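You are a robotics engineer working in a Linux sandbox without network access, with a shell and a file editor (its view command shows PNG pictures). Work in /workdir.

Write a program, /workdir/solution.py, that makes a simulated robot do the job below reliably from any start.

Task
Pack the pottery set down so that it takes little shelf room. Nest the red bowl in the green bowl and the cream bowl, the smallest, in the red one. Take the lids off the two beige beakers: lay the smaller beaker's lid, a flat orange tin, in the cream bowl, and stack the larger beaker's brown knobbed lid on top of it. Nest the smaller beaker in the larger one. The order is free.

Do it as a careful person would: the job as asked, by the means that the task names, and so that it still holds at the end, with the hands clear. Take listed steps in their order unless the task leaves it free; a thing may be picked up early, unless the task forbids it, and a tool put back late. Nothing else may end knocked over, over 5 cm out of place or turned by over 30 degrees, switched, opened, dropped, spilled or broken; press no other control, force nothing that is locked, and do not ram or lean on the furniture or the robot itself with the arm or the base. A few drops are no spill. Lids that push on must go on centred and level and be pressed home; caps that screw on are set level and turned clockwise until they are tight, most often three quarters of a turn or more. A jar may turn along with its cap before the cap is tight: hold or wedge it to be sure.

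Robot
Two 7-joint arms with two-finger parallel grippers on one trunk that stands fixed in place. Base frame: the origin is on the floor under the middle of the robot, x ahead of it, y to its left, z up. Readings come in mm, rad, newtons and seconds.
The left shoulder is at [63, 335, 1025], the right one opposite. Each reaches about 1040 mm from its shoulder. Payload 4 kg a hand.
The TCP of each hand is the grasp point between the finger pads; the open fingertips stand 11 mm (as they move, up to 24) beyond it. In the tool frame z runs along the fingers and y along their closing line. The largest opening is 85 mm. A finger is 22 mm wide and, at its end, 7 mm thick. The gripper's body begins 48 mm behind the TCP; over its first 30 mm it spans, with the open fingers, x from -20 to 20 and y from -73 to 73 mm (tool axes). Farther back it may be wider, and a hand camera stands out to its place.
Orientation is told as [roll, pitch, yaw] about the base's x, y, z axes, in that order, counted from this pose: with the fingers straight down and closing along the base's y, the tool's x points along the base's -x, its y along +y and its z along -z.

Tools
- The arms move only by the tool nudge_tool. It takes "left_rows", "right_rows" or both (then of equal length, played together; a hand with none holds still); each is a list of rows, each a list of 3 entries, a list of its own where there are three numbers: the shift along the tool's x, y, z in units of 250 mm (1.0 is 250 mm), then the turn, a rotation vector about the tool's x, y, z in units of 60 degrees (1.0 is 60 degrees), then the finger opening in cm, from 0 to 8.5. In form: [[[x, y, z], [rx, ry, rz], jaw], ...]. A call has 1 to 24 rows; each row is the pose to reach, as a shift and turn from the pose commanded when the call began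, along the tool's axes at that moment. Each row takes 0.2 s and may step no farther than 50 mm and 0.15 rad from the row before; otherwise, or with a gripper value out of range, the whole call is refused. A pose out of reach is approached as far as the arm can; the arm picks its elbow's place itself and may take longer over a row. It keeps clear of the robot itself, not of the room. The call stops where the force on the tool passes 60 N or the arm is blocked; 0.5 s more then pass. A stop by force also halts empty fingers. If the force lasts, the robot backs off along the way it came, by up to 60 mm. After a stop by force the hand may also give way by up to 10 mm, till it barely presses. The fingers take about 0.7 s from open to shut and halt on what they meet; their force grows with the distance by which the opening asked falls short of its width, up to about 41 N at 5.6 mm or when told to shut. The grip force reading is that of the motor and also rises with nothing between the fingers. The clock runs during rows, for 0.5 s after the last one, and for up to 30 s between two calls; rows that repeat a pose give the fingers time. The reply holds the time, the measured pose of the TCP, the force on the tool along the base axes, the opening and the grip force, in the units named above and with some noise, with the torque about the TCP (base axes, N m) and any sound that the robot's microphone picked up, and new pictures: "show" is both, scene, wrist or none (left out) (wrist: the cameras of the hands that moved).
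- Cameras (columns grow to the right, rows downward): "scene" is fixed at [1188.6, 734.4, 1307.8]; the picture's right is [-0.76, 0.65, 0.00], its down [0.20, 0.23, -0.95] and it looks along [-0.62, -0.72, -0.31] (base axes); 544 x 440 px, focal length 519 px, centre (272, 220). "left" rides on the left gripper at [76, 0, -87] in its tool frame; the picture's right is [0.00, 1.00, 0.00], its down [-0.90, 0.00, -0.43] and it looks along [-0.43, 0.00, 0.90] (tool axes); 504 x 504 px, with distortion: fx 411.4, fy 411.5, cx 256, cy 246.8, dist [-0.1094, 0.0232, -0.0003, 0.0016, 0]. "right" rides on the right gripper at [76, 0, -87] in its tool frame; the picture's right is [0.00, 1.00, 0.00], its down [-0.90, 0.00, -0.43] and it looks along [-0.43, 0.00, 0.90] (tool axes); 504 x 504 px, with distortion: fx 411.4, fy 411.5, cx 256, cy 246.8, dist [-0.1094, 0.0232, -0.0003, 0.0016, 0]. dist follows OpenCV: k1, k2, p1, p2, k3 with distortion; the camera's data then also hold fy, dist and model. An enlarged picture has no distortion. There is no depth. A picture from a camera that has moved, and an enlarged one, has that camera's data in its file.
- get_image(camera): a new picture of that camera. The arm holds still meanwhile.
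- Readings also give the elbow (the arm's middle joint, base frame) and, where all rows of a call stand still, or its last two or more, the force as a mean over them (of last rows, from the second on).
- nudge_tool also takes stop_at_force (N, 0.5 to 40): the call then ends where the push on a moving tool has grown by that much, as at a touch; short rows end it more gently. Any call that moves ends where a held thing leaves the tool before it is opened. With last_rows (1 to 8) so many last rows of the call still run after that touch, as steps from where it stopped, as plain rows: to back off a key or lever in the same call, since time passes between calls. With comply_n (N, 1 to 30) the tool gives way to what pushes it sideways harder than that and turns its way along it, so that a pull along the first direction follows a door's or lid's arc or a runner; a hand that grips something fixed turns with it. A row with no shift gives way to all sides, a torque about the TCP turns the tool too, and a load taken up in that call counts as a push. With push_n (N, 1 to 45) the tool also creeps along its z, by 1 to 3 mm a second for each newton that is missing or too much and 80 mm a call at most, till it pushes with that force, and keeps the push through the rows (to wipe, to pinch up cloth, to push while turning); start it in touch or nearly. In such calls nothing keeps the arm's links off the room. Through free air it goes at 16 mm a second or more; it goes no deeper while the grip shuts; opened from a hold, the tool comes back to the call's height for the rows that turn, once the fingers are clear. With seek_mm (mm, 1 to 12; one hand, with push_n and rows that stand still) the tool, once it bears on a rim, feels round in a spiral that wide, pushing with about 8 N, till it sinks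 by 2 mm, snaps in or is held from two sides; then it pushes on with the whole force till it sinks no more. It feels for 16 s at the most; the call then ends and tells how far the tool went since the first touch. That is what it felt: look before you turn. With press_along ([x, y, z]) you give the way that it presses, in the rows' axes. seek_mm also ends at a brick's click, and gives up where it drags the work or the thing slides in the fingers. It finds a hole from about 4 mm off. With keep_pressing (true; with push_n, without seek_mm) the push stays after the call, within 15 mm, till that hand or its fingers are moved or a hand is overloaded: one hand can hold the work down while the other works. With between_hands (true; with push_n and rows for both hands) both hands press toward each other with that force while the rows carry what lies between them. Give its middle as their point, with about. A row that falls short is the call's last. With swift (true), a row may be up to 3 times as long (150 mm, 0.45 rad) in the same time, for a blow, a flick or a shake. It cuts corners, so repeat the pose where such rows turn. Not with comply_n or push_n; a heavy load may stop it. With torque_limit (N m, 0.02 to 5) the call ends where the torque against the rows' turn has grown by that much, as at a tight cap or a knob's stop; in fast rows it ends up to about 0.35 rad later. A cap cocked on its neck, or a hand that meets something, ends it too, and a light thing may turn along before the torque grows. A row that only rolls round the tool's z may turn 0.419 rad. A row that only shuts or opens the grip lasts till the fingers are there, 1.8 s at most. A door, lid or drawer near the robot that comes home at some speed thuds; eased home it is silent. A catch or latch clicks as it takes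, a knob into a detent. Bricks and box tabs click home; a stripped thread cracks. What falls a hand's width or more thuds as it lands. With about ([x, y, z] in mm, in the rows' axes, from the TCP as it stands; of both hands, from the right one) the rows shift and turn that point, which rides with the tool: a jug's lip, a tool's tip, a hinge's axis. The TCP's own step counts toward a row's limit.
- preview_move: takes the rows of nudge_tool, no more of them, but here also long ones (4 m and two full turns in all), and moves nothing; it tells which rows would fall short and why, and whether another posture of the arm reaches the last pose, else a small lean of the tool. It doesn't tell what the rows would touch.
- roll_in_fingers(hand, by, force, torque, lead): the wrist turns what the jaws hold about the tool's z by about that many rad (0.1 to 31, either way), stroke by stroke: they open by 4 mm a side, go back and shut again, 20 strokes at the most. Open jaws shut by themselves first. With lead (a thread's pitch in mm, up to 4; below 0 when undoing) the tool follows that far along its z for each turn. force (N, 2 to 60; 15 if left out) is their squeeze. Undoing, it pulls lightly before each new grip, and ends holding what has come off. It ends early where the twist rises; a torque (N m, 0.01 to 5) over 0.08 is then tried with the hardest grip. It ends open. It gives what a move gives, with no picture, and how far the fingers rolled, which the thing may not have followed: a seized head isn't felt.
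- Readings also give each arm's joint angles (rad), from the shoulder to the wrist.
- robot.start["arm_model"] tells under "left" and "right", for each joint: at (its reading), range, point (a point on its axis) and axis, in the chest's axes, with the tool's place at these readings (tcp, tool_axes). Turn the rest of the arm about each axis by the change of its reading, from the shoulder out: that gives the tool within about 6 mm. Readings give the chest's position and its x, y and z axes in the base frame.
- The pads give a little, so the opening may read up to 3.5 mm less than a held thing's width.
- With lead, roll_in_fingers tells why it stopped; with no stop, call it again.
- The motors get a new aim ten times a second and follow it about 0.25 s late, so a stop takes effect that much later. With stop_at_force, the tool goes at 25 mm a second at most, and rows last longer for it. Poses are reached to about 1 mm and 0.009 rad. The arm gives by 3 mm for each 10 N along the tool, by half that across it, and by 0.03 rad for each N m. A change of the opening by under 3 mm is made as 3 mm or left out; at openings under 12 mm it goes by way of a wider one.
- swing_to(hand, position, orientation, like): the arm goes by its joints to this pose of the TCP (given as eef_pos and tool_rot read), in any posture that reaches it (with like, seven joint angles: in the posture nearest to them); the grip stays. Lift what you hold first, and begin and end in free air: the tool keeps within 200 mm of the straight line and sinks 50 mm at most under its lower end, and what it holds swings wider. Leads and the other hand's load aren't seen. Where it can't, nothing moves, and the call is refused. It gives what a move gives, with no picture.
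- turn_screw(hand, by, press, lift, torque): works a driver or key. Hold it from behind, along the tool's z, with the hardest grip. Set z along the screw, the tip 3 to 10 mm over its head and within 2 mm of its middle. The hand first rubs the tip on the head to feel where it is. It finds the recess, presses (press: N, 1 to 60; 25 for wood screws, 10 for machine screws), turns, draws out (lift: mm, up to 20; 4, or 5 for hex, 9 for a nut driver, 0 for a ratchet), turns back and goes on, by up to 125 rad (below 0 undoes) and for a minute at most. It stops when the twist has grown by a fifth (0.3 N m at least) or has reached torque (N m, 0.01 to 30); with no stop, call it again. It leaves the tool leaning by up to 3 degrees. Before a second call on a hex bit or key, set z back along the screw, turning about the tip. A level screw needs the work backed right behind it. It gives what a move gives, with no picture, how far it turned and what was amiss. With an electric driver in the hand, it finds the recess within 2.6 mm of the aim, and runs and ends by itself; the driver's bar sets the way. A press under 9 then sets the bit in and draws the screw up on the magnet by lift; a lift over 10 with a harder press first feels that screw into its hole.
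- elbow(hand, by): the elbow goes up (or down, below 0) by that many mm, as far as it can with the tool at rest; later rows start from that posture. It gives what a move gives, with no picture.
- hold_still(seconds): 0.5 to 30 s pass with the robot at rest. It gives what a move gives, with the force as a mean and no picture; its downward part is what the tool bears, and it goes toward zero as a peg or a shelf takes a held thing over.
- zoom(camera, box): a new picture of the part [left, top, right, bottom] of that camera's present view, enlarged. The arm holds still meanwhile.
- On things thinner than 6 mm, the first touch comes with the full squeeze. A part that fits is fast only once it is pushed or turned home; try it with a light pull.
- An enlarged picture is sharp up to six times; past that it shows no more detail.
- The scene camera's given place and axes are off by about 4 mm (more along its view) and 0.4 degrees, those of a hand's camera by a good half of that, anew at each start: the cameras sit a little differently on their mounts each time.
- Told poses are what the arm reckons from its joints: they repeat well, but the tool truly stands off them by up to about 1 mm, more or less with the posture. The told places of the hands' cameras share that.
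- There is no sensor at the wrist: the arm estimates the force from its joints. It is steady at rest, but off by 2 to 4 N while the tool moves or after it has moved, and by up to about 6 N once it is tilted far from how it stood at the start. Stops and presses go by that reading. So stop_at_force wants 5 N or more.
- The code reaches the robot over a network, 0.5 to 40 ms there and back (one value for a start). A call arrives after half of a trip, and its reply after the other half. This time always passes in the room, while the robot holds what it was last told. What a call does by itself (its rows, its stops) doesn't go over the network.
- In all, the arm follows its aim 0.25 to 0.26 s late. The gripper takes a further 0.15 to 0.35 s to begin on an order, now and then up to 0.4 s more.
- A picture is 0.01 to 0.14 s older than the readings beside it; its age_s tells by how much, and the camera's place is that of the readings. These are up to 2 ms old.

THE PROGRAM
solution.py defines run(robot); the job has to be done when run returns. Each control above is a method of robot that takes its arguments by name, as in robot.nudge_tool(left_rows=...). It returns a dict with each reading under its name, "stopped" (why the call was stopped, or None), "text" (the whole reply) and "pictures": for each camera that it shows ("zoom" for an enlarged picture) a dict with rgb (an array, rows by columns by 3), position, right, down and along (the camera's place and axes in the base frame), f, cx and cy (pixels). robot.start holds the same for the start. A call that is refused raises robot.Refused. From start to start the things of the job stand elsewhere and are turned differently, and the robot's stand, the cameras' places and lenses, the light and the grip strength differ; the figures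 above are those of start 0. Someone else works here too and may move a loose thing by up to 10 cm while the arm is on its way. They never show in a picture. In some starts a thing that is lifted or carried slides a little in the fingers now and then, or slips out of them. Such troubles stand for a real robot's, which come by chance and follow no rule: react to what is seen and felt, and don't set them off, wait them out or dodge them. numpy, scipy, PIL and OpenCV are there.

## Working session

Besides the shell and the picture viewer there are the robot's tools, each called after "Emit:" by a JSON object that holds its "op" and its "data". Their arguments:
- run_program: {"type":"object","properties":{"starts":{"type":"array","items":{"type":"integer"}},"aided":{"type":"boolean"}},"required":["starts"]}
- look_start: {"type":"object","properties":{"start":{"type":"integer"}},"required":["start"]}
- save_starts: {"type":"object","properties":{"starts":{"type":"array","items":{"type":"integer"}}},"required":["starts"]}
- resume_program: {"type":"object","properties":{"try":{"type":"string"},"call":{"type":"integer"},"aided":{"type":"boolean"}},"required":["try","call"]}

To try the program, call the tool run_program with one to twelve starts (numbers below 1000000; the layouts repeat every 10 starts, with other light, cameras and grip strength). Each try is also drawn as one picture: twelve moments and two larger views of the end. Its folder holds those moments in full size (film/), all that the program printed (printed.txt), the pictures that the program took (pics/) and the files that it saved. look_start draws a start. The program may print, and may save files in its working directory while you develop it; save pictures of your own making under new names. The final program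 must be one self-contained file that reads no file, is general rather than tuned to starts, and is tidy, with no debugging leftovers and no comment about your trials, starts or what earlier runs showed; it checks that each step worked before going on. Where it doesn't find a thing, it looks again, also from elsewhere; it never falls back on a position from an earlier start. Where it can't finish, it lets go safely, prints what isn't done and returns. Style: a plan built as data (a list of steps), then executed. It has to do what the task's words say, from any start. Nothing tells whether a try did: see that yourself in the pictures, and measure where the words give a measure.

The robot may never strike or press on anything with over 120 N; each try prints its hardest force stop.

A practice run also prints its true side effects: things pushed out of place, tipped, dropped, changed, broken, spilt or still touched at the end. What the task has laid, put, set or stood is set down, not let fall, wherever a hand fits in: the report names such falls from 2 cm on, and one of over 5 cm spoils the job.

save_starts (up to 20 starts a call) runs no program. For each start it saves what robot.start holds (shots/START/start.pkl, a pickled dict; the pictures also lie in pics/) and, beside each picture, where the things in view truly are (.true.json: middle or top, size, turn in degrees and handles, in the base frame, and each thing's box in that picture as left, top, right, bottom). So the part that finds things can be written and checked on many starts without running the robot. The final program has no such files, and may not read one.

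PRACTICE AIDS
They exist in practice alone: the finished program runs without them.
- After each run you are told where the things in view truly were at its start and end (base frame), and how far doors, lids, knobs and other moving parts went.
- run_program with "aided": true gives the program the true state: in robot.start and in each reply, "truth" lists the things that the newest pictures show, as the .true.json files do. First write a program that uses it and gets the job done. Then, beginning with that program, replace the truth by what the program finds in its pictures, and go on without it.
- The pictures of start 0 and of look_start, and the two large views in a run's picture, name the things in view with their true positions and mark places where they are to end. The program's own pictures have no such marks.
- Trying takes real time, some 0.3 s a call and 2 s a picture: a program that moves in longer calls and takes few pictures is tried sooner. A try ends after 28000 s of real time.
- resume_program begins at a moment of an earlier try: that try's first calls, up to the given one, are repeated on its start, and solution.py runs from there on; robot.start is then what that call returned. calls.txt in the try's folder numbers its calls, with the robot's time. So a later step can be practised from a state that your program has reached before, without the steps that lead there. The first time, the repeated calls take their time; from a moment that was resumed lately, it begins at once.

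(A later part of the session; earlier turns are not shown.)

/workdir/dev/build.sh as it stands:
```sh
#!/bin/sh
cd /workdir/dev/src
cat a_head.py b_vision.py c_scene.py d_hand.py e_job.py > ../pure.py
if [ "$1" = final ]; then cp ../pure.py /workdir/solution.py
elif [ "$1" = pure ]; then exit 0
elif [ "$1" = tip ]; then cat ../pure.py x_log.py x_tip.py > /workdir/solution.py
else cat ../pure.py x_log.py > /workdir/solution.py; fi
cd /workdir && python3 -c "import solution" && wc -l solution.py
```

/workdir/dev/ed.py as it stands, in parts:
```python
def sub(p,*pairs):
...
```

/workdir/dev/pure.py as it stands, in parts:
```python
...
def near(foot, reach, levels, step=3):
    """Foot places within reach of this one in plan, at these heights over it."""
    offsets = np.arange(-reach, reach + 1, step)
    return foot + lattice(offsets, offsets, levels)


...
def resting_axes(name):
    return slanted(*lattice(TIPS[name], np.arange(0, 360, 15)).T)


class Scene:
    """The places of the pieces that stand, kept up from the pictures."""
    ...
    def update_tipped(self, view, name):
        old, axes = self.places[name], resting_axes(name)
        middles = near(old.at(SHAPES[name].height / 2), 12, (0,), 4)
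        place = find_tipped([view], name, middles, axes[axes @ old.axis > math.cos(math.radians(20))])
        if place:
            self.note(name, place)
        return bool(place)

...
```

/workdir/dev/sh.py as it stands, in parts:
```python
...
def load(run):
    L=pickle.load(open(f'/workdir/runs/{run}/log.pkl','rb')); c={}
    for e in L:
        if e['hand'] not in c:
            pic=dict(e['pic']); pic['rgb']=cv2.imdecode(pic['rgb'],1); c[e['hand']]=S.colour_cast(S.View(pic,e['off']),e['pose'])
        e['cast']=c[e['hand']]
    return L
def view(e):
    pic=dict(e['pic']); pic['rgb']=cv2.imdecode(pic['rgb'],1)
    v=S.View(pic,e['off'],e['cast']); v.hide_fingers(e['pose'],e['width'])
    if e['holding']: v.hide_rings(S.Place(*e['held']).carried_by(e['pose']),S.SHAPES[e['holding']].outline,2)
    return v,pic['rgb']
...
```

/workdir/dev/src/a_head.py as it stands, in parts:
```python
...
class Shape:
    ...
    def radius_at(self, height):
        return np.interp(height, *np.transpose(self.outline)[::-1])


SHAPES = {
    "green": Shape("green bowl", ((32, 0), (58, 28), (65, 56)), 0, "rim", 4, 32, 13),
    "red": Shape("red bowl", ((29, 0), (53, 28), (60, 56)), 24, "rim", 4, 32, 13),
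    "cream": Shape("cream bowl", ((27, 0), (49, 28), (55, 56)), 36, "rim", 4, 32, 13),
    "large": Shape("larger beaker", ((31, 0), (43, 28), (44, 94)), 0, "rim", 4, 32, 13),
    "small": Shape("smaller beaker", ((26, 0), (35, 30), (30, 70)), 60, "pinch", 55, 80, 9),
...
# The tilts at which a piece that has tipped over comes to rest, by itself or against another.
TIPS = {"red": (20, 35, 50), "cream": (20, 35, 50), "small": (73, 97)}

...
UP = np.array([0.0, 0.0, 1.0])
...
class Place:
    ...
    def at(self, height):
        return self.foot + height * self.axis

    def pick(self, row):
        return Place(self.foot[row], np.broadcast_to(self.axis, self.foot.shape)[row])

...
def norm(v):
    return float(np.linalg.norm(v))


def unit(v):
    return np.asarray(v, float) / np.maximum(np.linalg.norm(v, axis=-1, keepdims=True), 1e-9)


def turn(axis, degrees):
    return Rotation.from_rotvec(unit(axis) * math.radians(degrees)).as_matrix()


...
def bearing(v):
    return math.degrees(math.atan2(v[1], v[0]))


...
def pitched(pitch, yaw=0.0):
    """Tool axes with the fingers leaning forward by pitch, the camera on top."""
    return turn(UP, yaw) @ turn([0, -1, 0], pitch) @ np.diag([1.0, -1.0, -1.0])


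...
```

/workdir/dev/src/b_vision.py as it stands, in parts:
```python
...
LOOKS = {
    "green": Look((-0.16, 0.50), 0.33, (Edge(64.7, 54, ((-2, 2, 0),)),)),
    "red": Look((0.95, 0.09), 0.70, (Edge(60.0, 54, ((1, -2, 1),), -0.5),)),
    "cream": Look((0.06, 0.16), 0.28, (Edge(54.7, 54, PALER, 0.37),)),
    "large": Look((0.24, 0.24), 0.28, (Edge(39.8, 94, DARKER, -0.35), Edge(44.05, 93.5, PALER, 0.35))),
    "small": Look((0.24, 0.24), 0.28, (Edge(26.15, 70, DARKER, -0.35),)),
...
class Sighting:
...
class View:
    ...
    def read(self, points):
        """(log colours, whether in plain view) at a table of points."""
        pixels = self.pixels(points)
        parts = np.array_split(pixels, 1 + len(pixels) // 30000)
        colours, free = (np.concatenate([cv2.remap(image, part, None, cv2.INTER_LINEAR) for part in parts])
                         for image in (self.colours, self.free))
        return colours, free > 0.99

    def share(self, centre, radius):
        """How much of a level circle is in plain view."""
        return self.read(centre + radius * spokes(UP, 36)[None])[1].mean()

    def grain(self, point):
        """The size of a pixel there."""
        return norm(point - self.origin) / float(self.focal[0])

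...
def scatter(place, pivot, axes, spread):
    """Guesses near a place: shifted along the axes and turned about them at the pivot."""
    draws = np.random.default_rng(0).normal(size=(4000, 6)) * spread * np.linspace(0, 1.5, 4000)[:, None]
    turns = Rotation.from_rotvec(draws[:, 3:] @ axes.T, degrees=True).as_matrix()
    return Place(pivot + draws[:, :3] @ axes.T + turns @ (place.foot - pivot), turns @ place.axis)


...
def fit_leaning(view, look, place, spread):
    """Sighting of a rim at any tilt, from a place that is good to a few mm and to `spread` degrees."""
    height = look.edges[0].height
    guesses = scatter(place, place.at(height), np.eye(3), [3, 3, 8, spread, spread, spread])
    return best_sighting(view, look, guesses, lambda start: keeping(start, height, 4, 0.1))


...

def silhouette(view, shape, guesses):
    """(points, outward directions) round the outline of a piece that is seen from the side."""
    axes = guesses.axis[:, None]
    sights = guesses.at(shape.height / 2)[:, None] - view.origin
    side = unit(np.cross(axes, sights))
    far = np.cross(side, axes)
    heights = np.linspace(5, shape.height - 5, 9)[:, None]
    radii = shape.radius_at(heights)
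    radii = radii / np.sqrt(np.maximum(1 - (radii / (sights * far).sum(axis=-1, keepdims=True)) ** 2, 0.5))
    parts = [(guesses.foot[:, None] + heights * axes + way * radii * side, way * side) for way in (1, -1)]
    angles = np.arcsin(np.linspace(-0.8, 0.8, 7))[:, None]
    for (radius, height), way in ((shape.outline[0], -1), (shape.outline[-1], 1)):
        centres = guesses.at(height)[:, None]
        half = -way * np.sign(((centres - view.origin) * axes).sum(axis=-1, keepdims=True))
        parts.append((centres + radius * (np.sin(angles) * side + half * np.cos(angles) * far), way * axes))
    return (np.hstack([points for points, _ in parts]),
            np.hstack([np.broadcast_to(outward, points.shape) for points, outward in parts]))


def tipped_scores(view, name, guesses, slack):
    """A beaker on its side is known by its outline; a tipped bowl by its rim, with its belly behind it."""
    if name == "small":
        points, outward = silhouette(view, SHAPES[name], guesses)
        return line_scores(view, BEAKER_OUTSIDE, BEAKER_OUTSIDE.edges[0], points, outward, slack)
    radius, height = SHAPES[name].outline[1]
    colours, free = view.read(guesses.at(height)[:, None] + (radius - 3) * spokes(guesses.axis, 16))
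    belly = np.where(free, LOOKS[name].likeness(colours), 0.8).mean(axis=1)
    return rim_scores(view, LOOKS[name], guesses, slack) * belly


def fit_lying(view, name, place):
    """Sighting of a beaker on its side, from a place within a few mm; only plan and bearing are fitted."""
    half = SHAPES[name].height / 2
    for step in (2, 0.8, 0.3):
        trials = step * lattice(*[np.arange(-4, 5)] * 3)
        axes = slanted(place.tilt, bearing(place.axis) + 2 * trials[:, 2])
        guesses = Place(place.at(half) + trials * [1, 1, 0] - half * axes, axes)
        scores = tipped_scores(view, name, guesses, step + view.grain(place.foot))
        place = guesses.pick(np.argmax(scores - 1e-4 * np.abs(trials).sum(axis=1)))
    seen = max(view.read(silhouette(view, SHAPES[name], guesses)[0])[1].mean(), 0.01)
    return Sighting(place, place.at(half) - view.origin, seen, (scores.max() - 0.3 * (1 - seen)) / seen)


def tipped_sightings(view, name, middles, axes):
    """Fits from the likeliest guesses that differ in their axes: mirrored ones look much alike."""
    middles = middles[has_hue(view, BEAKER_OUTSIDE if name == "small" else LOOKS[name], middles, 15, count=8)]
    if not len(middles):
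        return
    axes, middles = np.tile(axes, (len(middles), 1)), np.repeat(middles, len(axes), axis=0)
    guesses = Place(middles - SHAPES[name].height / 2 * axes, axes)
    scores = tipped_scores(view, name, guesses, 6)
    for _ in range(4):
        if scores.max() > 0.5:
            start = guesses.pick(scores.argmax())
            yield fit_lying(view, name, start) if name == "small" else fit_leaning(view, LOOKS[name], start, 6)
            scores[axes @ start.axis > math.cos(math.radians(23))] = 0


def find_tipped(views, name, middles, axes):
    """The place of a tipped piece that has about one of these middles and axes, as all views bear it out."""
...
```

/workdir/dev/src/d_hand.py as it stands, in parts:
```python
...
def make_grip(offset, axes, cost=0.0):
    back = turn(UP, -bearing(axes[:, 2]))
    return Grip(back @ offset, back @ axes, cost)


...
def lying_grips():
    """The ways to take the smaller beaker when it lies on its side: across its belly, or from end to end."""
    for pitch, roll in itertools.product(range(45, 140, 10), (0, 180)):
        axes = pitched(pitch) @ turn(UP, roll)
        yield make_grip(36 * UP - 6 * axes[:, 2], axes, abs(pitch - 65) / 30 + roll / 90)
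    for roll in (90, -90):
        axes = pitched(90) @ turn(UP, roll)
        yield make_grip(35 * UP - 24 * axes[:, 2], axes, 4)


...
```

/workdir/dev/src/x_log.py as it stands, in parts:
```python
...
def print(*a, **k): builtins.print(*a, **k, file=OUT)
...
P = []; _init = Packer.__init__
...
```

View /tmp/m.png

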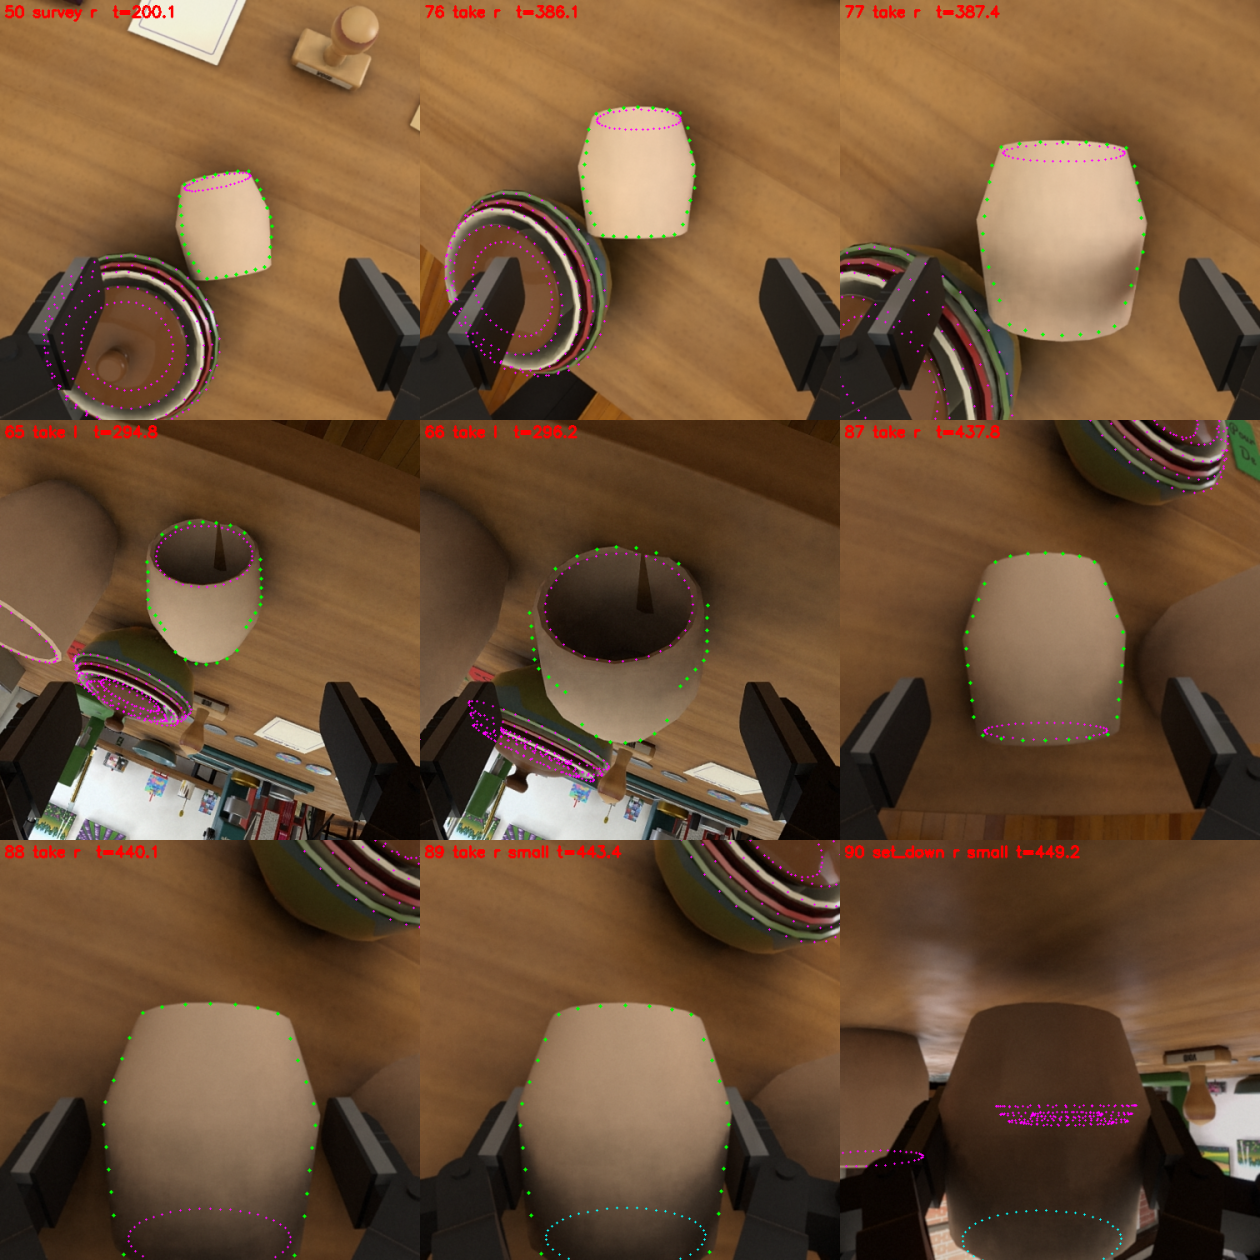

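```bash
cd /workdir/dev; cat > /tmp/e5.py <<'E'
import sys; sys.path.insert(0,'/workdir/dev')
from ed import sub
sub('b_vision.py',
(('def silhouette(','def tipped_scores('),'''def silhouette(view, shape, guesses):
    """(points, outward directions) round the outline of a piece that is seen from the side."""
    feet, axes = guesses.foot[:, None], guesses.axis[:, None]
    eye_height = ((view.origin - feet) * axes).sum(axis=-1, keepdims=True)
    toward = view.origin - feet - eye_height * axes
    eye_distance, toward = np.linalg.norm(toward, axis=-1, keepdims=True), unit(toward)

    def grazing(heights):
        """The angle round the axis, from the side that faces the eye, at which a line of sight grazes the wall."""
        slope = shape.radius_at(heights + 0.5) - shape.radius_at(heights - 0.5)
        return np.arccos(np.clip((shape.radius_at(heights) + slope * (eye_height - heights)) / eye_distance, -1, 1))

    def ring(heights, angles, lean):
        rays = np.cos(angles) * toward + np.sin(angles) * np.cross(axes, toward)
        return feet + heights * axes + shape.radius_at(heights) * rays, unit(rays + lean * axes)

    walls, sweep = np.linspace(4, shape.height - 4, 10)[:, None], np.linspace(-0.75, 0.75, 6)[:, None]
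    parts = [ring(walls, side * grazing(walls), 0) for side in (1, -1)]
    for height, end in ((0.5, -1), (shape.height - 0.5, 1)):
        angle = grazing(height)
        arc = np.where(end * (eye_height - height) > 0, math.pi + sweep * (math.pi - angle), sweep * angle)
        parts.append(ring(height, arc, 2 * end))
    return [np.hstack(part) for part in zip(*parts)]


'''),
(('def fit_lying(','def tipped_sightings('),'''def fit_tipped(view, name, place):
    """Sighting of a tipped piece, from a place within a few mm: by its rim or, failing that, by its outline."""
    shape = SHAPES[name]
    if shape.grip == "rim" or unit(view.origin - place.at(shape.height)) @ place.axis > 0.5:
        return fit_leaning(view, LOOKS[name], place, 6)
    for size in (3, 1.2, 0.5):
        guesses = scatter(place, place.at(shape.height / 2), np.eye(3), size * np.array([1, 1, 0.2, 2, 2, 2]))
        scores = tipped_scores(view, name, guesses, size / 2 + view.grain(place.foot))
        place = guesses.pick(scores.argmax())
    seen = max(view.read(silhouette(view, shape, guesses)[0])[1].mean(), 0.01)
    return Sighting(place, place.at(shape.height) - view.origin, seen, (scores.max() - 0.3 * (1 - seen)) / seen)


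'''),
('''fit_lying(view, name, start) if name == "small" else fit_leaning(view, LOOKS[name], start, 6)''','''fit_tipped(view, name, start)'''),
)
sub('a_head.py',('"small": (73, 97)','"small": (76, 95)'))
sub('d_hand.py',
('''    for pitch, roll in itertools.product(range(45, 140, 10), (0, 180)):
        axes = pitched(pitch) @ turn(UP, roll)
        yield make_grip(36 * UP - 6 * axes[:, 2], axes, abs(pitch - 65) / 30 + roll / 90)''','''    for height, pitch, roll in itertools.product((36, 22, 50), range(45, 140, 15), (0, 180)):
        axes = pitched(pitch) @ turn(UP, roll)
        yield make_grip(height * UP - 6 * axes[:, 2], axes, abs(pitch - 65) / 30 + roll / 90 + abs(height - 36) / 4)'''))
E
python3 /tmp/e5.py; ./build.sh pure; cat > t3.py <<'E'
"""single-view and tracking accuracy of the tipped finder on all logged views"""
from sh import *
import glob,os,multiprocessing as mp
cv2.setNumThreads(1)
def job(a):
    r,n,idx=a; L=load(r); sc=S.Scene(); sc.table=850.; T=L[idx[0]]['truth'][n]; c=np.array(T['centre']); h=S.SHAPES[n].height/2
    V={i:view(L[i])[0] for i in idx}; V={i:v for i,v in V.items() if v.share(c,30)>0.6}
    sv=[i for i in V if L[i]['kind']=='survey'][:10]
    mids=S.near(np.r_[c[:2]+[2,3],850],60,(S.LYING,),7)
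    ref=S.find_tipped([V[i] for i in sv],n,mids,S.resting_axes(n)) if sv else None
    if not ref: return f'{r} {n} {c} tilt {T["tilt"]} NOREF {sv}'
    out=f'{r[:3]}/{r[9:]} {n} true {T["tilt"]} ref {ref.tilt:.0f} az {S.bearing(ref.axis):.0f} err {np.round(ref.at(h)-c)} |'
    for i in sv+[i for i in V if L[i]['kind']!='survey'][:9]:
        if L[i]['kind']=='survey': p=S.find_tipped([V[i]],n,mids,S.resting_axes(n))
        else:
            sc.places[n]=ref; p=sc.update_tipped(V[i],n) and sc.places[n]
        if not p: out+=f' {L[i]["kind"][0]}{i}:LOST'; continue
        ang=np.degrees(np.arccos(np.clip(p.axis@ref.axis,-1,1))); d=S.norm(p.at(h)-c)
        out+=f' {L[i]["kind"][0]}{i}:'+('FLIP' if ang>60 else f'{d:.0f}mm{ang:.0f}')
    return out
if __name__=='__main__':
    jobs=[]
    for a in sys.argv[1:]:
        for p in sorted(glob.glob(f'/workdir/runs/{a}*/log.pkl')):
            L=pickle.load(open(p,'rb')); g={}
            for i,e in enumerate(L):
                for n in S.TIPS:
                    if n in e['now'] and e['now'][n]['tilt']>25 and e['holding']!=n: g.setdefault((n,*np.round(np.array(e['now'][n]['centre'])/4)),[]).append(i)
            jobs+=[(p.split('/')[3],k[0],idx) for k,idx in g.items() if len(idx)>2]
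    with mp.Pool(2) as P:
        for o in P.imap(job,jobs): print(o,flush=True)
E
python3 t3.py 023_start76 024_start103 024_start110 025
```

```text
023/76 small true 97 ref 95 az 149 err [-2. -0.  1.] | s47:1mm7 s49:4mm19 s53:3mm14 s56:4mm18
024/103 small true 97 ref 96 az -106 err [ 1. -1.  2.] | s48:3mm4 s49:2mm0 s50:2mm10 s55:2mm0
024/110 cream true 51 ref 50 az -142 err [ 0.  1. -1.] | s32:16mm5 s33:1mm0 s37:25mm6 s38:9mm12 s39:2mm1 s40:1mm0 s45:8mm2 s46:19mm2 s50:24mm6 s51:4mm10 t34:LOST t47:2mm1 t60:1mm1 t61:1mm9 t74:1mm0 t87:1mm1 t92:LOST t97:LOST t102:2mm2
025/103 small true 84 ref 82 az -145 err [ 2. -2. -2.] | s47:2mm3 s49:4mm2 s50:FLIP s52:3mm1 s54:4mm1 s55:FLIP s57:2mm3 s59:4mm0 s60:4mm18 s62:1mm5 t76:1mm7 t77:LOST t93:1mm7 t94:1mm3 t100:1mm5 t101:LOST t107:1mm3 t108:LOST t124:2mm5
025/110 small true 97 ref 98 az -168 err [1. 2. 1.] | s62:LOST s63:2mm12 s64:2mm11 s69:FLIP s70:2mm12 s71:2mm0 s76:LOST s77:3mm12 s78:2mm0 s83:LOST t65:4mm1 t66:1mm3 t72:5mm1 t73:1mm3 t79:5mm1 t80:0mm2 t86:3mm6 t87:2mm2 t88:3mm2
```

```bash
cd /workdir/dev; wc -l src/*.py; cat build.sh; cat src/a_head.py
```

```text
  188 src/a_head.py
  385 src/b_vision.py
  203 src/c_scene.py
  259 src/d_hand.py
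  482 src/e_job.py
   79 src/x_log.py
   33 src/x_tip.py
 1629 total
#!/bin/sh
cd /workdir/dev/src
cat a_head.py b_vision.py c_scene.py d_hand.py e_job.py > ../pure.py
if [ "$1" = final ]; then cp ../pure.py /workdir/solution.py
elif [ "$1" = pure ]; then exit 0
elif [ "$1" = tip ]; then cat ../pure.py x_log.py x_tip.py > /workdir/solution.py
else cat ../pure.py x_log.py > /workdir/solution.py; fi
cd /workdir && python3 -c "import solution" && wc -l solution.py
"""Pack a pottery set: nest three bowls, stack two lids in them, nest two beakers.

Lengths are in mm, in the base frame; angles are in degrees unless named otherwise.
"""
import contextlib
import copy
import itertools
import math
from dataclasses import dataclass, field

import cv2
import numpy as np
from scipy.optimize import least_squares
from scipy.spatial.transform import Rotation


# ----------------------------------------------------------------------------------------------
# The set and the plan
# ----------------------------------------------------------------------------------------------

@dataclass(frozen=True)
class Shape:
    """A round piece: its outline, and how it is taken."""
    label: str
    outline: tuple          # (radius, height) from the foot up
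    highest: float          # how far over the table its foot can come to rest
    grip: str               # "rim": one finger on each side of the wall; "pinch": across the top
    width: float            # what lies between the pads
    opening: float          # of the jaws on the way in
    depth: float            # how far below the top the pads reach

    @property
    def radius(self):
        return max(r for r, _ in self.outline)

    @property
    def height(self):
        return self.outline[-1][1]

    def radius_at(self, height):
        return np.interp(height, *np.transpose(self.outline)[::-1])


SHAPES = {
    "green": Shape("green bowl", ((32, 0), (58, 28), (65, 56)), 0, "rim", 4, 32, 13),
    "red": Shape("red bowl", ((29, 0), (53, 28), (60, 56)), 24, "rim", 4, 32, 13),
    "cream": Shape("cream bowl", ((27, 0), (49, 28), (55, 56)), 36, "rim", 4, 32, 13),
    "large": Shape("larger beaker", ((31, 0), (43, 28), (44, 94)), 0, "rim", 4, 32, 13),
    "small": Shape("smaller beaker", ((26, 0), (35, 30), (30, 70)), 60, "pinch", 55, 80, 9),
    "tin": Shape("orange tin", ((35, 0), (35, 30)), 72, "pinch", 70, 85, 9),
    "lid": Shape("brown lid", ((36, 0), (43, 7), (10, 21), (10, 40)), 96, "pinch", 20, 50, 13),
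}

REACH = 1080            # from the middle of the robot; nothing farther off is a piece of the set
BOWL_SIDE = 45          # the bowls are not quite round: their flatter sides lie this far apart
LYING = 30.5            # height of the middle of the smaller beaker when it lies on its side
BEAKERS = {"tin": "small", "lid": "large"}      # what each lid covers at first

# The tilts at which a piece that has tipped over comes to rest, by itself or against another.
TIPS = {"red": (20, 35, 50), "cream": (20, 35, 50), "small": (76, 95)}

# How far the foot of a piece lies over the foot of the piece that bears it.
SEATS = {("lid", "large"): 94, ("lid", "tin"): 30, ("tin", "small"): 70, ("tin", "cream"): 19,
         ("cream", "red"): 6, ("red", "green"): 6, ("small", "large"): 6}


@dataclass(frozen=True)
class Step:
    """Put `piece` in or on `onto`."""
    piece: str
    onto: str
    finger_gap: float       # least height of the fingertips over the top of `onto`
    max_pitch: float        # most lean of the hand, about the closing line, that leaves it room
    slack: float            # how far over its seat the piece may seem to lie once it is there
    twists: tuple = (0, 0, 0)   # turns about the vertical to try, one after the other, till it goes in

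    def __str__(self):
        return f"put the {SHAPES[self.piece].label} in or on the {SHAPES[self.onto].label}"


PLAN = [
    Step("red", "green", finger_gap=4, max_pitch=45, slack=4.5),
    Step("cream", "red", finger_gap=4, max_pitch=45, slack=4.5),
    Step("tin", "cream", finger_gap=-5, max_pitch=55, slack=7),
    Step("lid", "tin", finger_gap=0, max_pitch=50, slack=13),
    Step("small", "large", finger_gap=-1, max_pitch=55, slack=9, twists=(0, 20, -20, 10, -10, 30)),
]


class Trouble(Exception):
    """Something did not go as planned; the step is begun again from a fresh look."""


# ----------------------------------------------------------------------------------------------
# Geometry
# ----------------------------------------------------------------------------------------------

UP = np.array([0.0, 0.0, 1.0])
FINGERS_DOWN = np.diag([-1.0, 1.0, -1.0])


@dataclass
class Place:
    """Where a piece is: the middle of its foot, and its axis. Guesses come as many, one in each row."""
    foot: np.ndarray
    axis: np.ndarray = field(default_factory=UP.copy)

    @property
    def tilt(self):
        return math.degrees(math.acos(np.clip(self.axis[2], -1, 1)))

    @property
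    def is_tipped(self):
        return self.tilt > 20

    def at(self, height):
        return self.foot + height * self.axis

    def pick(self, row):
        return Place(self.foot[row], np.broadcast_to(self.axis, self.foot.shape)[row])

    def seen_from(self, pose):
        """This place in the frame of a pose (origin, axes)."""
        return Place((self.foot - pose[0]) @ pose[1], self.axis @ pose[1])

    def carried_by(self, pose):
        """This place, given in the frame of a pose, in the base frame."""
        return Place(pose[0] + pose[1] @ self.foot, pose[1] @ self.axis)


def norm(v):
    return float(np.linalg.norm(v))


def unit(v):
    return np.asarray(v, float) / np.maximum(np.linalg.norm(v, axis=-1, keepdims=True), 1e-9)


def turn(axis, degrees):
    return Rotation.from_rotvec(unit(axis) * math.radians(degrees)).as_matrix()


def turn_onto(a, b):
    """The least rotation that takes direction a to direction b."""
    across = np.cross(a, b)
    return turn(across, math.degrees(math.atan2(norm(across), np.dot(a, b))))


def bearing(v):
    return math.degrees(math.atan2(v[1], v[0]))


def wrap(degrees, period=360):
    return (degrees + period / 2) % period - period / 2


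def apart(a, b):
    """Distance in plan."""
    return norm(np.asarray(a)[:2] - np.asarray(b)[:2])


def spokes(axis, count):
    """Unit vectors all round an axis, or round each of many."""
    level, halfway = slanted(90, np.arange(count) * 360 / count), (axis + UP)[..., None, :]
    return level - halfway * (level * halfway).sum(axis=-1, keepdims=True) / halfway[..., 2:]


def slanted(tilts, bearings):
    """Unit vectors that are tilted so far from the vertical, toward these bearings."""
    tilts, bearings = np.radians(np.broadcast_arrays(tilts, bearings))
    return np.stack([np.sin(tilts) * np.cos(bearings), np.sin(tilts) * np.sin(bearings), np.cos(tilts)], -1)


def lattice(*ranges):
    """All combinations of the values, one in each row."""
    return np.stack(np.meshgrid(*ranges, indexing="ij"), -1).reshape(-1, len(ranges)).astype(float)


def pitched(pitch, yaw=0.0):
    """Tool axes with the fingers leaning forward by pitch, the camera on top."""
    return turn(UP, yaw) @ turn([0, -1, 0], pitch) @ np.diag([1.0, -1.0, -1.0])


def fingertip(opening):
    """How far the fingertips stand beyond the TCP; they swing on 57 mm links."""
    return math.sqrt(57.15 ** 2 - (opening / 2 - 5.8) ** 2) - 32.85
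```

```bash
cd /workdir/dev; cat src/b_vision.py
```

```text
# ----------------------------------------------------------------------------------------------
# Seeing: a piece is found by the circles of its rim
# ----------------------------------------------------------------------------------------------

@dataclass(frozen=True)
class Edge:
    """A circle on a piece. Outward over it, one of the tints (weights of log R, G, B) falls."""
    radius: float
    height: float
    tints: tuple
    bleed: float = 0.0      # pixels by which blur moves the edge outward

    def fall(self, inner, outer):
        """1 or more at a clear edge."""
        return ((inner - outer) @ np.float32(self.tints).T).max(axis=-1) / 0.3


@dataclass(frozen=True)
class Look:
    """How a piece shows in a picture."""
    hue: tuple              # log(red / green) and log(green / blue) inside the rim
    leeway: float           # how far light and gloss may take the hue from that
    edges: tuple
    glare: tuple = ()       # further hues that it takes on where the red channel is saturated

    def hue_gap(self, colours):
        warm, yellow = colours[..., 0] - colours[..., 1], colours[..., 1] - colours[..., 2]
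        gap = np.hypot(warm - self.hue[0], yellow - self.hue[1])
        for hue in self.glare:
            gap = np.where(colours[..., 0] > SATURATED, np.minimum(gap, np.hypot(warm - hue[0], yellow - hue[1])), gap)
        return gap

    def likeness(self, colours):
        return np.clip(4 - 3.5 * self.hue_gap(colours) / self.leeway, 0, 1)


SATURATED = math.log(235)
DARKER, PALER = ((0, -1.5, 0),), ((0, 0, 1),)
LOOKS = {
    "green": Look((-0.16, 0.50), 0.33, (Edge(64.7, 54, ((-2, 2, 0),)),)),
    "red": Look((0.95, 0.09), 0.70, (Edge(60.0, 54, ((1, -2, 1),), -0.5),)),
    "cream": Look((0.06, 0.16), 0.28, (Edge(54.7, 54, PALER, 0.37),)),
    "large": Look((0.24, 0.24), 0.28, (Edge(39.8, 94, DARKER, -0.35), Edge(44.05, 93.5, PALER, 0.35))),
    "small": Look((0.24, 0.24), 0.28, (Edge(26.15, 70, DARKER, -0.35),)),
    "tin": Look((0.53, 0.73), 0.45, (Edge(32.55, 31, ((1, 0, -1),), -0.66),), glare=((0.31, 0.52), (0.16, 0.40))),
    "lid": Look((0.39, 0.44), 0.27, (Edge(43.1, 7, ((1, -2, 0), (1, 0, -1))),)),
}
BEAKER_OUTSIDE = Look((0.16, 0.19), 0.22, (Edge(0, 0, PALER),), glare=((0.06, 0.15),))

# Edges of a fully open finger in the tool frame: two ends, and the way to the brighter side.
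FINGER_EDGES = (((11, 43.7, -24), (11, 43.7, 4), (0, 1, 0)),
                ((11, 44.7, -26.1), (11, 47.5, -26.1), (0, 0, 1.5)),
                ((-11, 42.6, -22), (-11, 42.6, 6), (0, -1, 0)),
                ((-8, 42.6, 11.2), (6, 42.6, 11.2), (0, -1, 0)))


@dataclass
class Sighting:
    place: Place
    sight: np.ndarray       # from the camera to the middle of the rim
    seen: float             # share of the rim that nothing hides
    match: float            # share of that which shows as an edge where it should

    @property
    def merit(self):
        return self.match * math.sqrt(self.seen)

    @property
    def worth(self):
        """A close sighting counts for more."""
        return self.merit - norm(self.sight) / 2000

    def at_level(self, level):
        """The place on the same line of sight where the piece stands upright at that height."""
        return Place(self.place.foot + self.sight * (level - self.place.foot[2]) / self.sight[2])


class View:
    """One picture, with its camera and with what is known to hide things in it."""

    def __init__(self, picture, offset=0.0, cast=0.0):
        self.origin = np.asarray(picture["position"], float) + offset
        self.axes = np.array([picture[k] for k in ("right", "down", "along")], float)
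        self.focal = np.float32([picture["f"], picture.get("fy", picture["f"])])
        self.centre = np.float32([picture["cx"], picture["cy"]])
        self.lens = [float(k) for k in picture.get("dist", (0, 0, 0, 0))[:4]]
        self.colours = np.log(cv2.GaussianBlur(np.float32(picture["rgb"]), (0, 0), 0.8) + 12) - np.float32(cast)
        self.free = np.ones(self.colours.shape[:2], np.float32)

    def pixels(self, points):
        local = np.float32(points - self.origin) @ np.float32(self.axes.T)
        depth = np.maximum(local[..., 2], 1)
        x, y = (np.clip(local[..., k] / depth, -1.0, 1.0) for k in (0, 1))
        k1, k2, p1, p2 = self.lens
        r2 = x * x + y * y
        gain = 1 + r2 * (k1 + k2 * r2)
        x, y = (x * gain + 2 * p1 * x * y + p2 * (r2 + 2 * x * x),
                y * gain + 2 * p2 * x * y + p1 * (r2 + 2 * y * y))
        return np.stack([x, y], -1) * self.focal + self.centre

    def read(self, points):
        """(log colours, whether in plain view) at a table of points."""
        pixels = self.pixels(points)
        parts = np.array_split(pixels, 1 + len(pixels) // 30000)
        colours, free = (np.concatenate([cv2.remap(image, part, None, cv2.INTER_LINEAR) for part in parts])
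                         for image in (self.colours, self.free))
        return colours, free > 0.99

    def share(self, centre, radius):
        """How much of a level circle is in plain view."""
        return self.read(centre + radius * spokes(UP, 36)[None])[1].mean()

    def grain(self, point):
        """The size of a pixel there."""
        return norm(point - self.origin) / float(self.focal[0])

    def hide(self, points):
        """Disregard the part of the picture that the convex body round these points covers."""
        cv2.fillConvexPoly(self.free, cv2.convexHull(np.int32(self.pixels(points))), 0)

    def hide_rings(self, place, rings, margin):
        self.hide(np.vstack([place.at(z) + (r + margin) * spokes(place.axis, 32) for r, z in rings]))

    def hide_fingers(self, pose, opening):
        tcp, axes = pose
        tip, half = fingertip(opening), opening / 2
        pad = ((12, half - 1, tip + 1), (12, half + 8, tip + 1), (12, half - 1, tip - 60), (14, half + 17, tip - 25))
        link = ((15, half + 2, tip - 38), (16, half + 26, tip - 36), (20, half / 2 + 52, -60), (20, half / 2, -60))
        for part, side in itertools.product((pad, link), (1, -1)):
            self.hide(tcp + np.vstack([np.multiply(part, (s, side, 1)) for s in (1, -1)]) @ axes.T)


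def camera_offset(view, pose):
    """How far the camera sits off its told place (tool axes), judged by the open fingers."""
    tcp, axes = pose
    mirrors = ([1, 1, 1], [1, -1, 1])
    points = np.vstack([np.linspace(a, b, 10) * m for a, b, _ in FINGER_EDGES for m in mirrors])
    across = np.vstack([np.tile(way, (10, 1)) * m for _, _, way in FINGER_EDGES for m in mirrors])
    offset = np.zeros(3)
    for step, width, enough in ((1.0, 0.8, 0.4), (0.2, 0.35, 1.5)):
        trials = offset + step * lattice(*[np.arange(-7, 8)] * 3)
        bright, dark = (view.read(tcp + (points + by * across - trials[:, None]) @ axes.T)[0][..., 1]
                        for by in (width, -width))
        offset = trials[np.minimum(bright - dark, enough).mean(axis=1).argmax()]
    return offset


def colour_cast(view, pose):
    """What light and camera add to log R, G, B, judged by the grey flanks of the open fingers."""
    flanks = lattice([11], [-46, 46], np.arange(-20, 3, 2))
    grey = np.median(view.read((pose[0] + flanks @ pose[1].T)[None])[0][0], axis=0)
    return np.clip(grey - grey[0], -0.3, 0.3)


def line_scores(view, look, edge, points, outward, slack):
    """For each row of points: how much of it lies within slack mm of such an edge."""
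    (inner, free_in), (outer, free_out) = (view.read(points + by * outward) for by in (-slack, slack))
    score = np.clip(edge.fall(inner, outer), 0, 1) * look.likeness(inner)
    return np.where(free_in & free_out, score, 0.3).mean(axis=1)


def rim_scores(view, look, guesses, slack=2.5):
    """How well the rim shows for each of many guesses that are good to about slack mm."""
    rays = spokes(guesses.axis, 32)
    return np.mean([line_scores(view, look, edge, guesses.at(edge.height)[:, None] + edge.radius * rays, rays, slack)
                    for edge in look.edges], axis=0)


def edge_points(view, look, edge, place, reach):
    """(points, strengths, share in view) of the best edge on each spoke, within reach of the circle."""
    centre, rays = place.at(edge.height), spokes(place.axis, 80)
    step = view.grain(centre) / 2
    span, count = max(3, round(0.7 / step)), math.ceil(reach / step)
    offsets = np.arange(-count - 2 * span, count + span + 1) * step
    colours, free = view.read(centre + (edge.radius + offsets)[:, None, None] * rays)
    body, inner, middle, outer = (slice(k * span, k * span + 2 * count + 1) for k in range(4))
    fall = np.where(free[inner] & free[outer], edge.fall(colours[inner], colours[outer]), 0)
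    likeness = look.likeness(colours)
    own = 1.5 * np.tanh(fall / 1.5) * likeness[body] * (0.5 + 0.5 * likeness[inner])
    offsets = offsets[middle, None]
    best = np.argmax(own * (1 - 0.5 * (offsets / reach) ** 2), axis=0), np.arange(len(rays))
    peak = np.clip(fall - 0.7 * fall[best], 0, None) * (np.abs(offsets - offsets[best[0], 0]) < (span + 1) * step)
    found = (offsets * peak).sum(axis=0) / (peak.sum(axis=0) + 1e-9)
    seen = free[inner][count] & free[outer][count]
    return (centre + (edge.radius + found)[:, None] * rays)[seen], np.clip(own[best], 0, 1)[seen], seen.mean()


def misses(view, points, edge, place):
    """How far outside the circle the lines of sight through the points pass."""
    centre, sights = place.at(edge.height), points - view.origin
    hits = view.origin + sights * ((centre - view.origin) @ place.axis / (sights @ place.axis))[:, None]
    return np.linalg.norm(hits - centre, axis=1) - edge.radius - edge.bleed * view.grain(centre)


def fit_rim(view, look, place, prior):
    """Sighting of the piece, from a place within a few mm; prior(place) gives further residuals."""
    height, slack = look.edges[0].height, 0.6 + view.grain(place.foot)

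    def moved(change):
        axis = unit(place.axis + change[3:] @ spokes(place.axis, 4)[:2] / 50)
        return Place(place.at(height) + change[:3] - height * axis, axis)

    def residuals(change):
        trial = moved(change)
        return np.concatenate([weight * misses(view, points, edge, trial) for edge, points, weight in found]
                              + [prior(trial)])

    for reach in (5, 4, 3, 2, 1.5, 1.5):
        found, hits = [], []
        for edge in look.edges:
            points, strength, seen = edge_points(view, look, edge, place, reach * slack)
            miss = misses(view, points, edge, place) / slack
            found.append((edge, points, strength / (1 + (1.5 * miss / reach) ** 2) / slack))
            hits += list((strength > 0.35) & (np.abs(miss) < 0.9))
        place = moved(least_squares(residuals, np.zeros(5), max_nfev=4).x)
    return Sighting(place, place.at(height) - view.origin, seen, float(np.mean(hits or 0)))


def has_hue(view, look, centres, radius, axis=UP, count=48):
    """For each centre: whether what lies on a circle round it is more like this piece than any other."""
    colours, free = view.read(centres[:, None] + radius * spokes(axis, count))
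    likest = np.min([other.hue_gap(colours) for other in LOOKS.values()], axis=0)
    alike = free & (look.hue_gap(colours) < np.minimum(look.leeway, likest + 0.05))
    return alike.sum(axis=1) > np.maximum(free.sum(axis=1) / 2, count / 12)


def best_sighting(view, look, guesses, prior_from):
    """The best fit that starts from one of the guesses, under the prior that belongs to its start."""
    scores = rim_scores(view, look, guesses)
    sightings = []
    while not sightings or (len(sightings) < 3 and sightings[-1].match < 0.9 and scores.max() > 0.4):
        start = guesses.pick(scores.argmax())
        sightings.append(fit_rim(view, look, start, prior_from(start)))
        scores[np.linalg.norm(guesses.foot - start.foot, axis=1) < 10] = 0
    return max(sightings, key=lambda sighting: sighting.merit)


def best_of(sightings):
    return max(filter(None, sightings), key=lambda sighting: sighting.worth, default=None)


def scatter(place, pivot, axes, spread):
    """Guesses near a place: shifted along the axes and turned about them at the pivot."""
    draws = np.random.default_rng(0).normal(size=(4000, 6)) * spread * np.linspace(0, 1.5, 4000)[:, None]
    turns = Rotation.from_rotvec(draws[:, 3:] @ axes.T, degrees=True).as_matrix()
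    return Place(pivot + draws[:, :3] @ axes.T + turns @ (place.foot - pivot), turns @ place.axis)


def credible(view, look, sighting, covered=False):
    edge, place = look.edges[0], sighting.place
    return sighting.match > 0.6 and sighting.seen > 0.15 and (
        covered or has_hue(view, look, place.at(edge.height)[None], edge.radius - 6, place.axis)[0])


def keeping(start, height, tilt_weight, level_weight):
    """A prior that holds the axis, and the level of the rim at that height, near those of the start."""
    return lambda place: np.r_[tilt_weight * (place.axis - start.axis),
                               level_weight * (place.at(height) - start.at(height))[2]]


def fit_leaning(view, look, place, spread):
    """Sighting of a rim at any tilt, from a place that is good to a few mm and to `spread` degrees."""
    height = look.edges[0].height
    guesses = scatter(place, place.at(height), np.eye(3), [3, 3, 8, spread, spread, spread])
    return best_sighting(view, look, guesses, lambda start: keeping(start, height, 4, 0.1))


def find_standing(view, name, feet, covered=False):
    """Sighting of a piece that stands on about one of the foot places; of a covered one only the rim shows."""
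    look = LOOKS[name]
    radius, height = look.edges[0].radius, look.edges[0].height
    if not covered:
        feet = feet[has_hue(view, look, feet + height * UP, radius - 6, count=8)]
    if not len(feet):
        return None

    def upright_from(start):
        """A short arc tells little of height and tilt."""
        return keeping(start, height, *((25, 0.1) if view.share(start.at(height), radius) > 0.65 else (100, 2)))

    sighting = best_sighting(view, look, Place(feet), upright_from)
    if 0.3 < sighting.match < 0.9 and sighting.seen > 0.65 and not covered:
        leaning = fit_leaning(view, look, sighting.place, 12)
        if leaning.match > max(0.85, sighting.match + 0.1):
            sighting = leaning
    return sighting if credible(view, look, sighting, covered) else None


def silhouette(view, shape, guesses):
    """(points, outward directions) round the outline of a piece that is seen from the side."""
    feet, axes = guesses.foot[:, None], guesses.axis[:, None]
    eye_height = ((view.origin - feet) * axes).sum(axis=-1, keepdims=True)
    toward = view.origin - feet - eye_height * axes
    eye_distance, toward = np.linalg.norm(toward, axis=-1, keepdims=True), unit(toward)

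    def grazing(heights):
        """The angle round the axis, from the side that faces the eye, at which a line of sight grazes the wall."""
        slope = shape.radius_at(heights + 0.5) - shape.radius_at(heights - 0.5)
        return np.arccos(np.clip((shape.radius_at(heights) + slope * (eye_height - heights)) / eye_distance, -1, 1))

    def ring(heights, angles, lean):
        rays = np.cos(angles) * toward + np.sin(angles) * np.cross(axes, toward)
        return feet + heights * axes + shape.radius_at(heights) * rays, unit(rays + lean * axes)

    walls, sweep = np.linspace(4, shape.height - 4, 10)[:, None], np.linspace(-0.75, 0.75, 6)[:, None]
    parts = [ring(walls, side * grazing(walls), 0) for side in (1, -1)]
    for height, end in ((0.5, -1), (shape.height - 0.5, 1)):
        angle = grazing(height)
        arc = np.where(end * (eye_height - height) > 0, math.pi + sweep * (math.pi - angle), sweep * angle)
        parts.append(ring(height, arc, 2 * end))
    return [np.hstack(part) for part in zip(*parts)]


def tipped_scores(view, name, guesses, slack):
    """A beaker on its side is known by its outline; a tipped bowl by its rim, with its belly behind it."""
    if name == "small":
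        points, outward = silhouette(view, SHAPES[name], guesses)
        return line_scores(view, BEAKER_OUTSIDE, BEAKER_OUTSIDE.edges[0], points, outward, slack)
    radius, height = SHAPES[name].outline[1]
    colours, free = view.read(guesses.at(height)[:, None] + (radius - 3) * spokes(guesses.axis, 16))
    belly = np.where(free, LOOKS[name].likeness(colours), 0.8).mean(axis=1)
    return rim_scores(view, LOOKS[name], guesses, slack) * belly


def fit_tipped(view, name, place):
    """Sighting of a tipped piece, from a place within a few mm: by its rim or, failing that, by its outline."""
    shape = SHAPES[name]
    if shape.grip == "rim" or unit(view.origin - place.at(shape.height)) @ place.axis > 0.5:
        return fit_leaning(view, LOOKS[name], place, 6)
    for size in (3, 1.2, 0.5):
        guesses = scatter(place, place.at(shape.height / 2), np.eye(3), size * np.array([1, 1, 0.2, 2, 2, 2]))
        scores = tipped_scores(view, name, guesses, size / 2 + view.grain(place.foot))
        place = guesses.pick(scores.argmax())
    seen = max(view.read(silhouette(view, shape, guesses)[0])[1].mean(), 0.01)
    return Sighting(place, place.at(shape.height) - view.origin, seen, (scores.max() - 0.3 * (1 - seen)) / seen)


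def tipped_sightings(view, name, middles, axes):
    """Fits from the likeliest guesses that differ in their axes: mirrored ones look much alike."""
    middles = middles[has_hue(view, BEAKER_OUTSIDE if name == "small" else LOOKS[name], middles, 15, count=8)]
    if not len(middles):
        return
    axes, middles = np.tile(axes, (len(middles), 1)), np.repeat(middles, len(axes), axis=0)
    guesses = Place(middles - SHAPES[name].height / 2 * axes, axes)
    scores = tipped_scores(view, name, guesses, 6)
    for _ in range(4):
        if scores.max() > 0.5:
            start = guesses.pick(scores.argmax())
            yield fit_tipped(view, name, start)
            scores[axes @ start.axis > math.cos(math.radians(23))] = 0


def find_tipped(views, name, middles, axes):
    """The place of a tipped piece that has about one of these middles and axes, as all views bear it out."""
    def worth(sighting):
        guess = Place(sighting.place.foot[None], sighting.place.axis[None])
        return sighting.worth + sum(tipped_scores(view, name, guess, 4)[0] for view in views)

    sightings = [sighting for view in views for sighting in tipped_sightings(view, name, middles, axes)
                 if sighting.match > 0.7 and sighting.seen > 0.4]
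    return max(sightings, key=worth).place if sightings else None


def find_held(view, name, pose, gripped, last):
    """Sighting of the piece in the fingers, which may have slid or swung since they shut on it."""
    shape, look, (tcp, axes) = SHAPES[name], LOOKS[name], pose
    pads = tcp + (fingertip(shape.width) - 6) * axes[:, 2]
    height = (pads - gripped.foot) @ gripped.axis
    by_rim = shape.grip == "rim"

    def prior(place):
        slide, swing = place.at(height) - gripped.at(height), place.axis - gripped.axis
        if by_rim:
            wall = shape.radius_at(height) - shape.width / 2
            gaps = np.r_[0.1 * slide, 0.6 * slide @ gripped.axis, 40 * swing,
                         0.5 * (norm(np.cross(pads - place.foot, place.axis)) - wall)]
        else:
            gaps = np.r_[slide @ axes * [0.2, 0.4, 0.2], swing @ axes * [25, 50, 25]]
        return 1.5 * np.arcsinh(gaps / 1.5)

    guesses = scatter(last, pads, axes, [4, 1, 5, 7, 7, 7] if by_rim else [4, 1.5, 5, 2, 8, 1])
    sighting = best_sighting(view, look, guesses, lambda start: prior)
    return sighting if credible(view, look, sighting) else None
```

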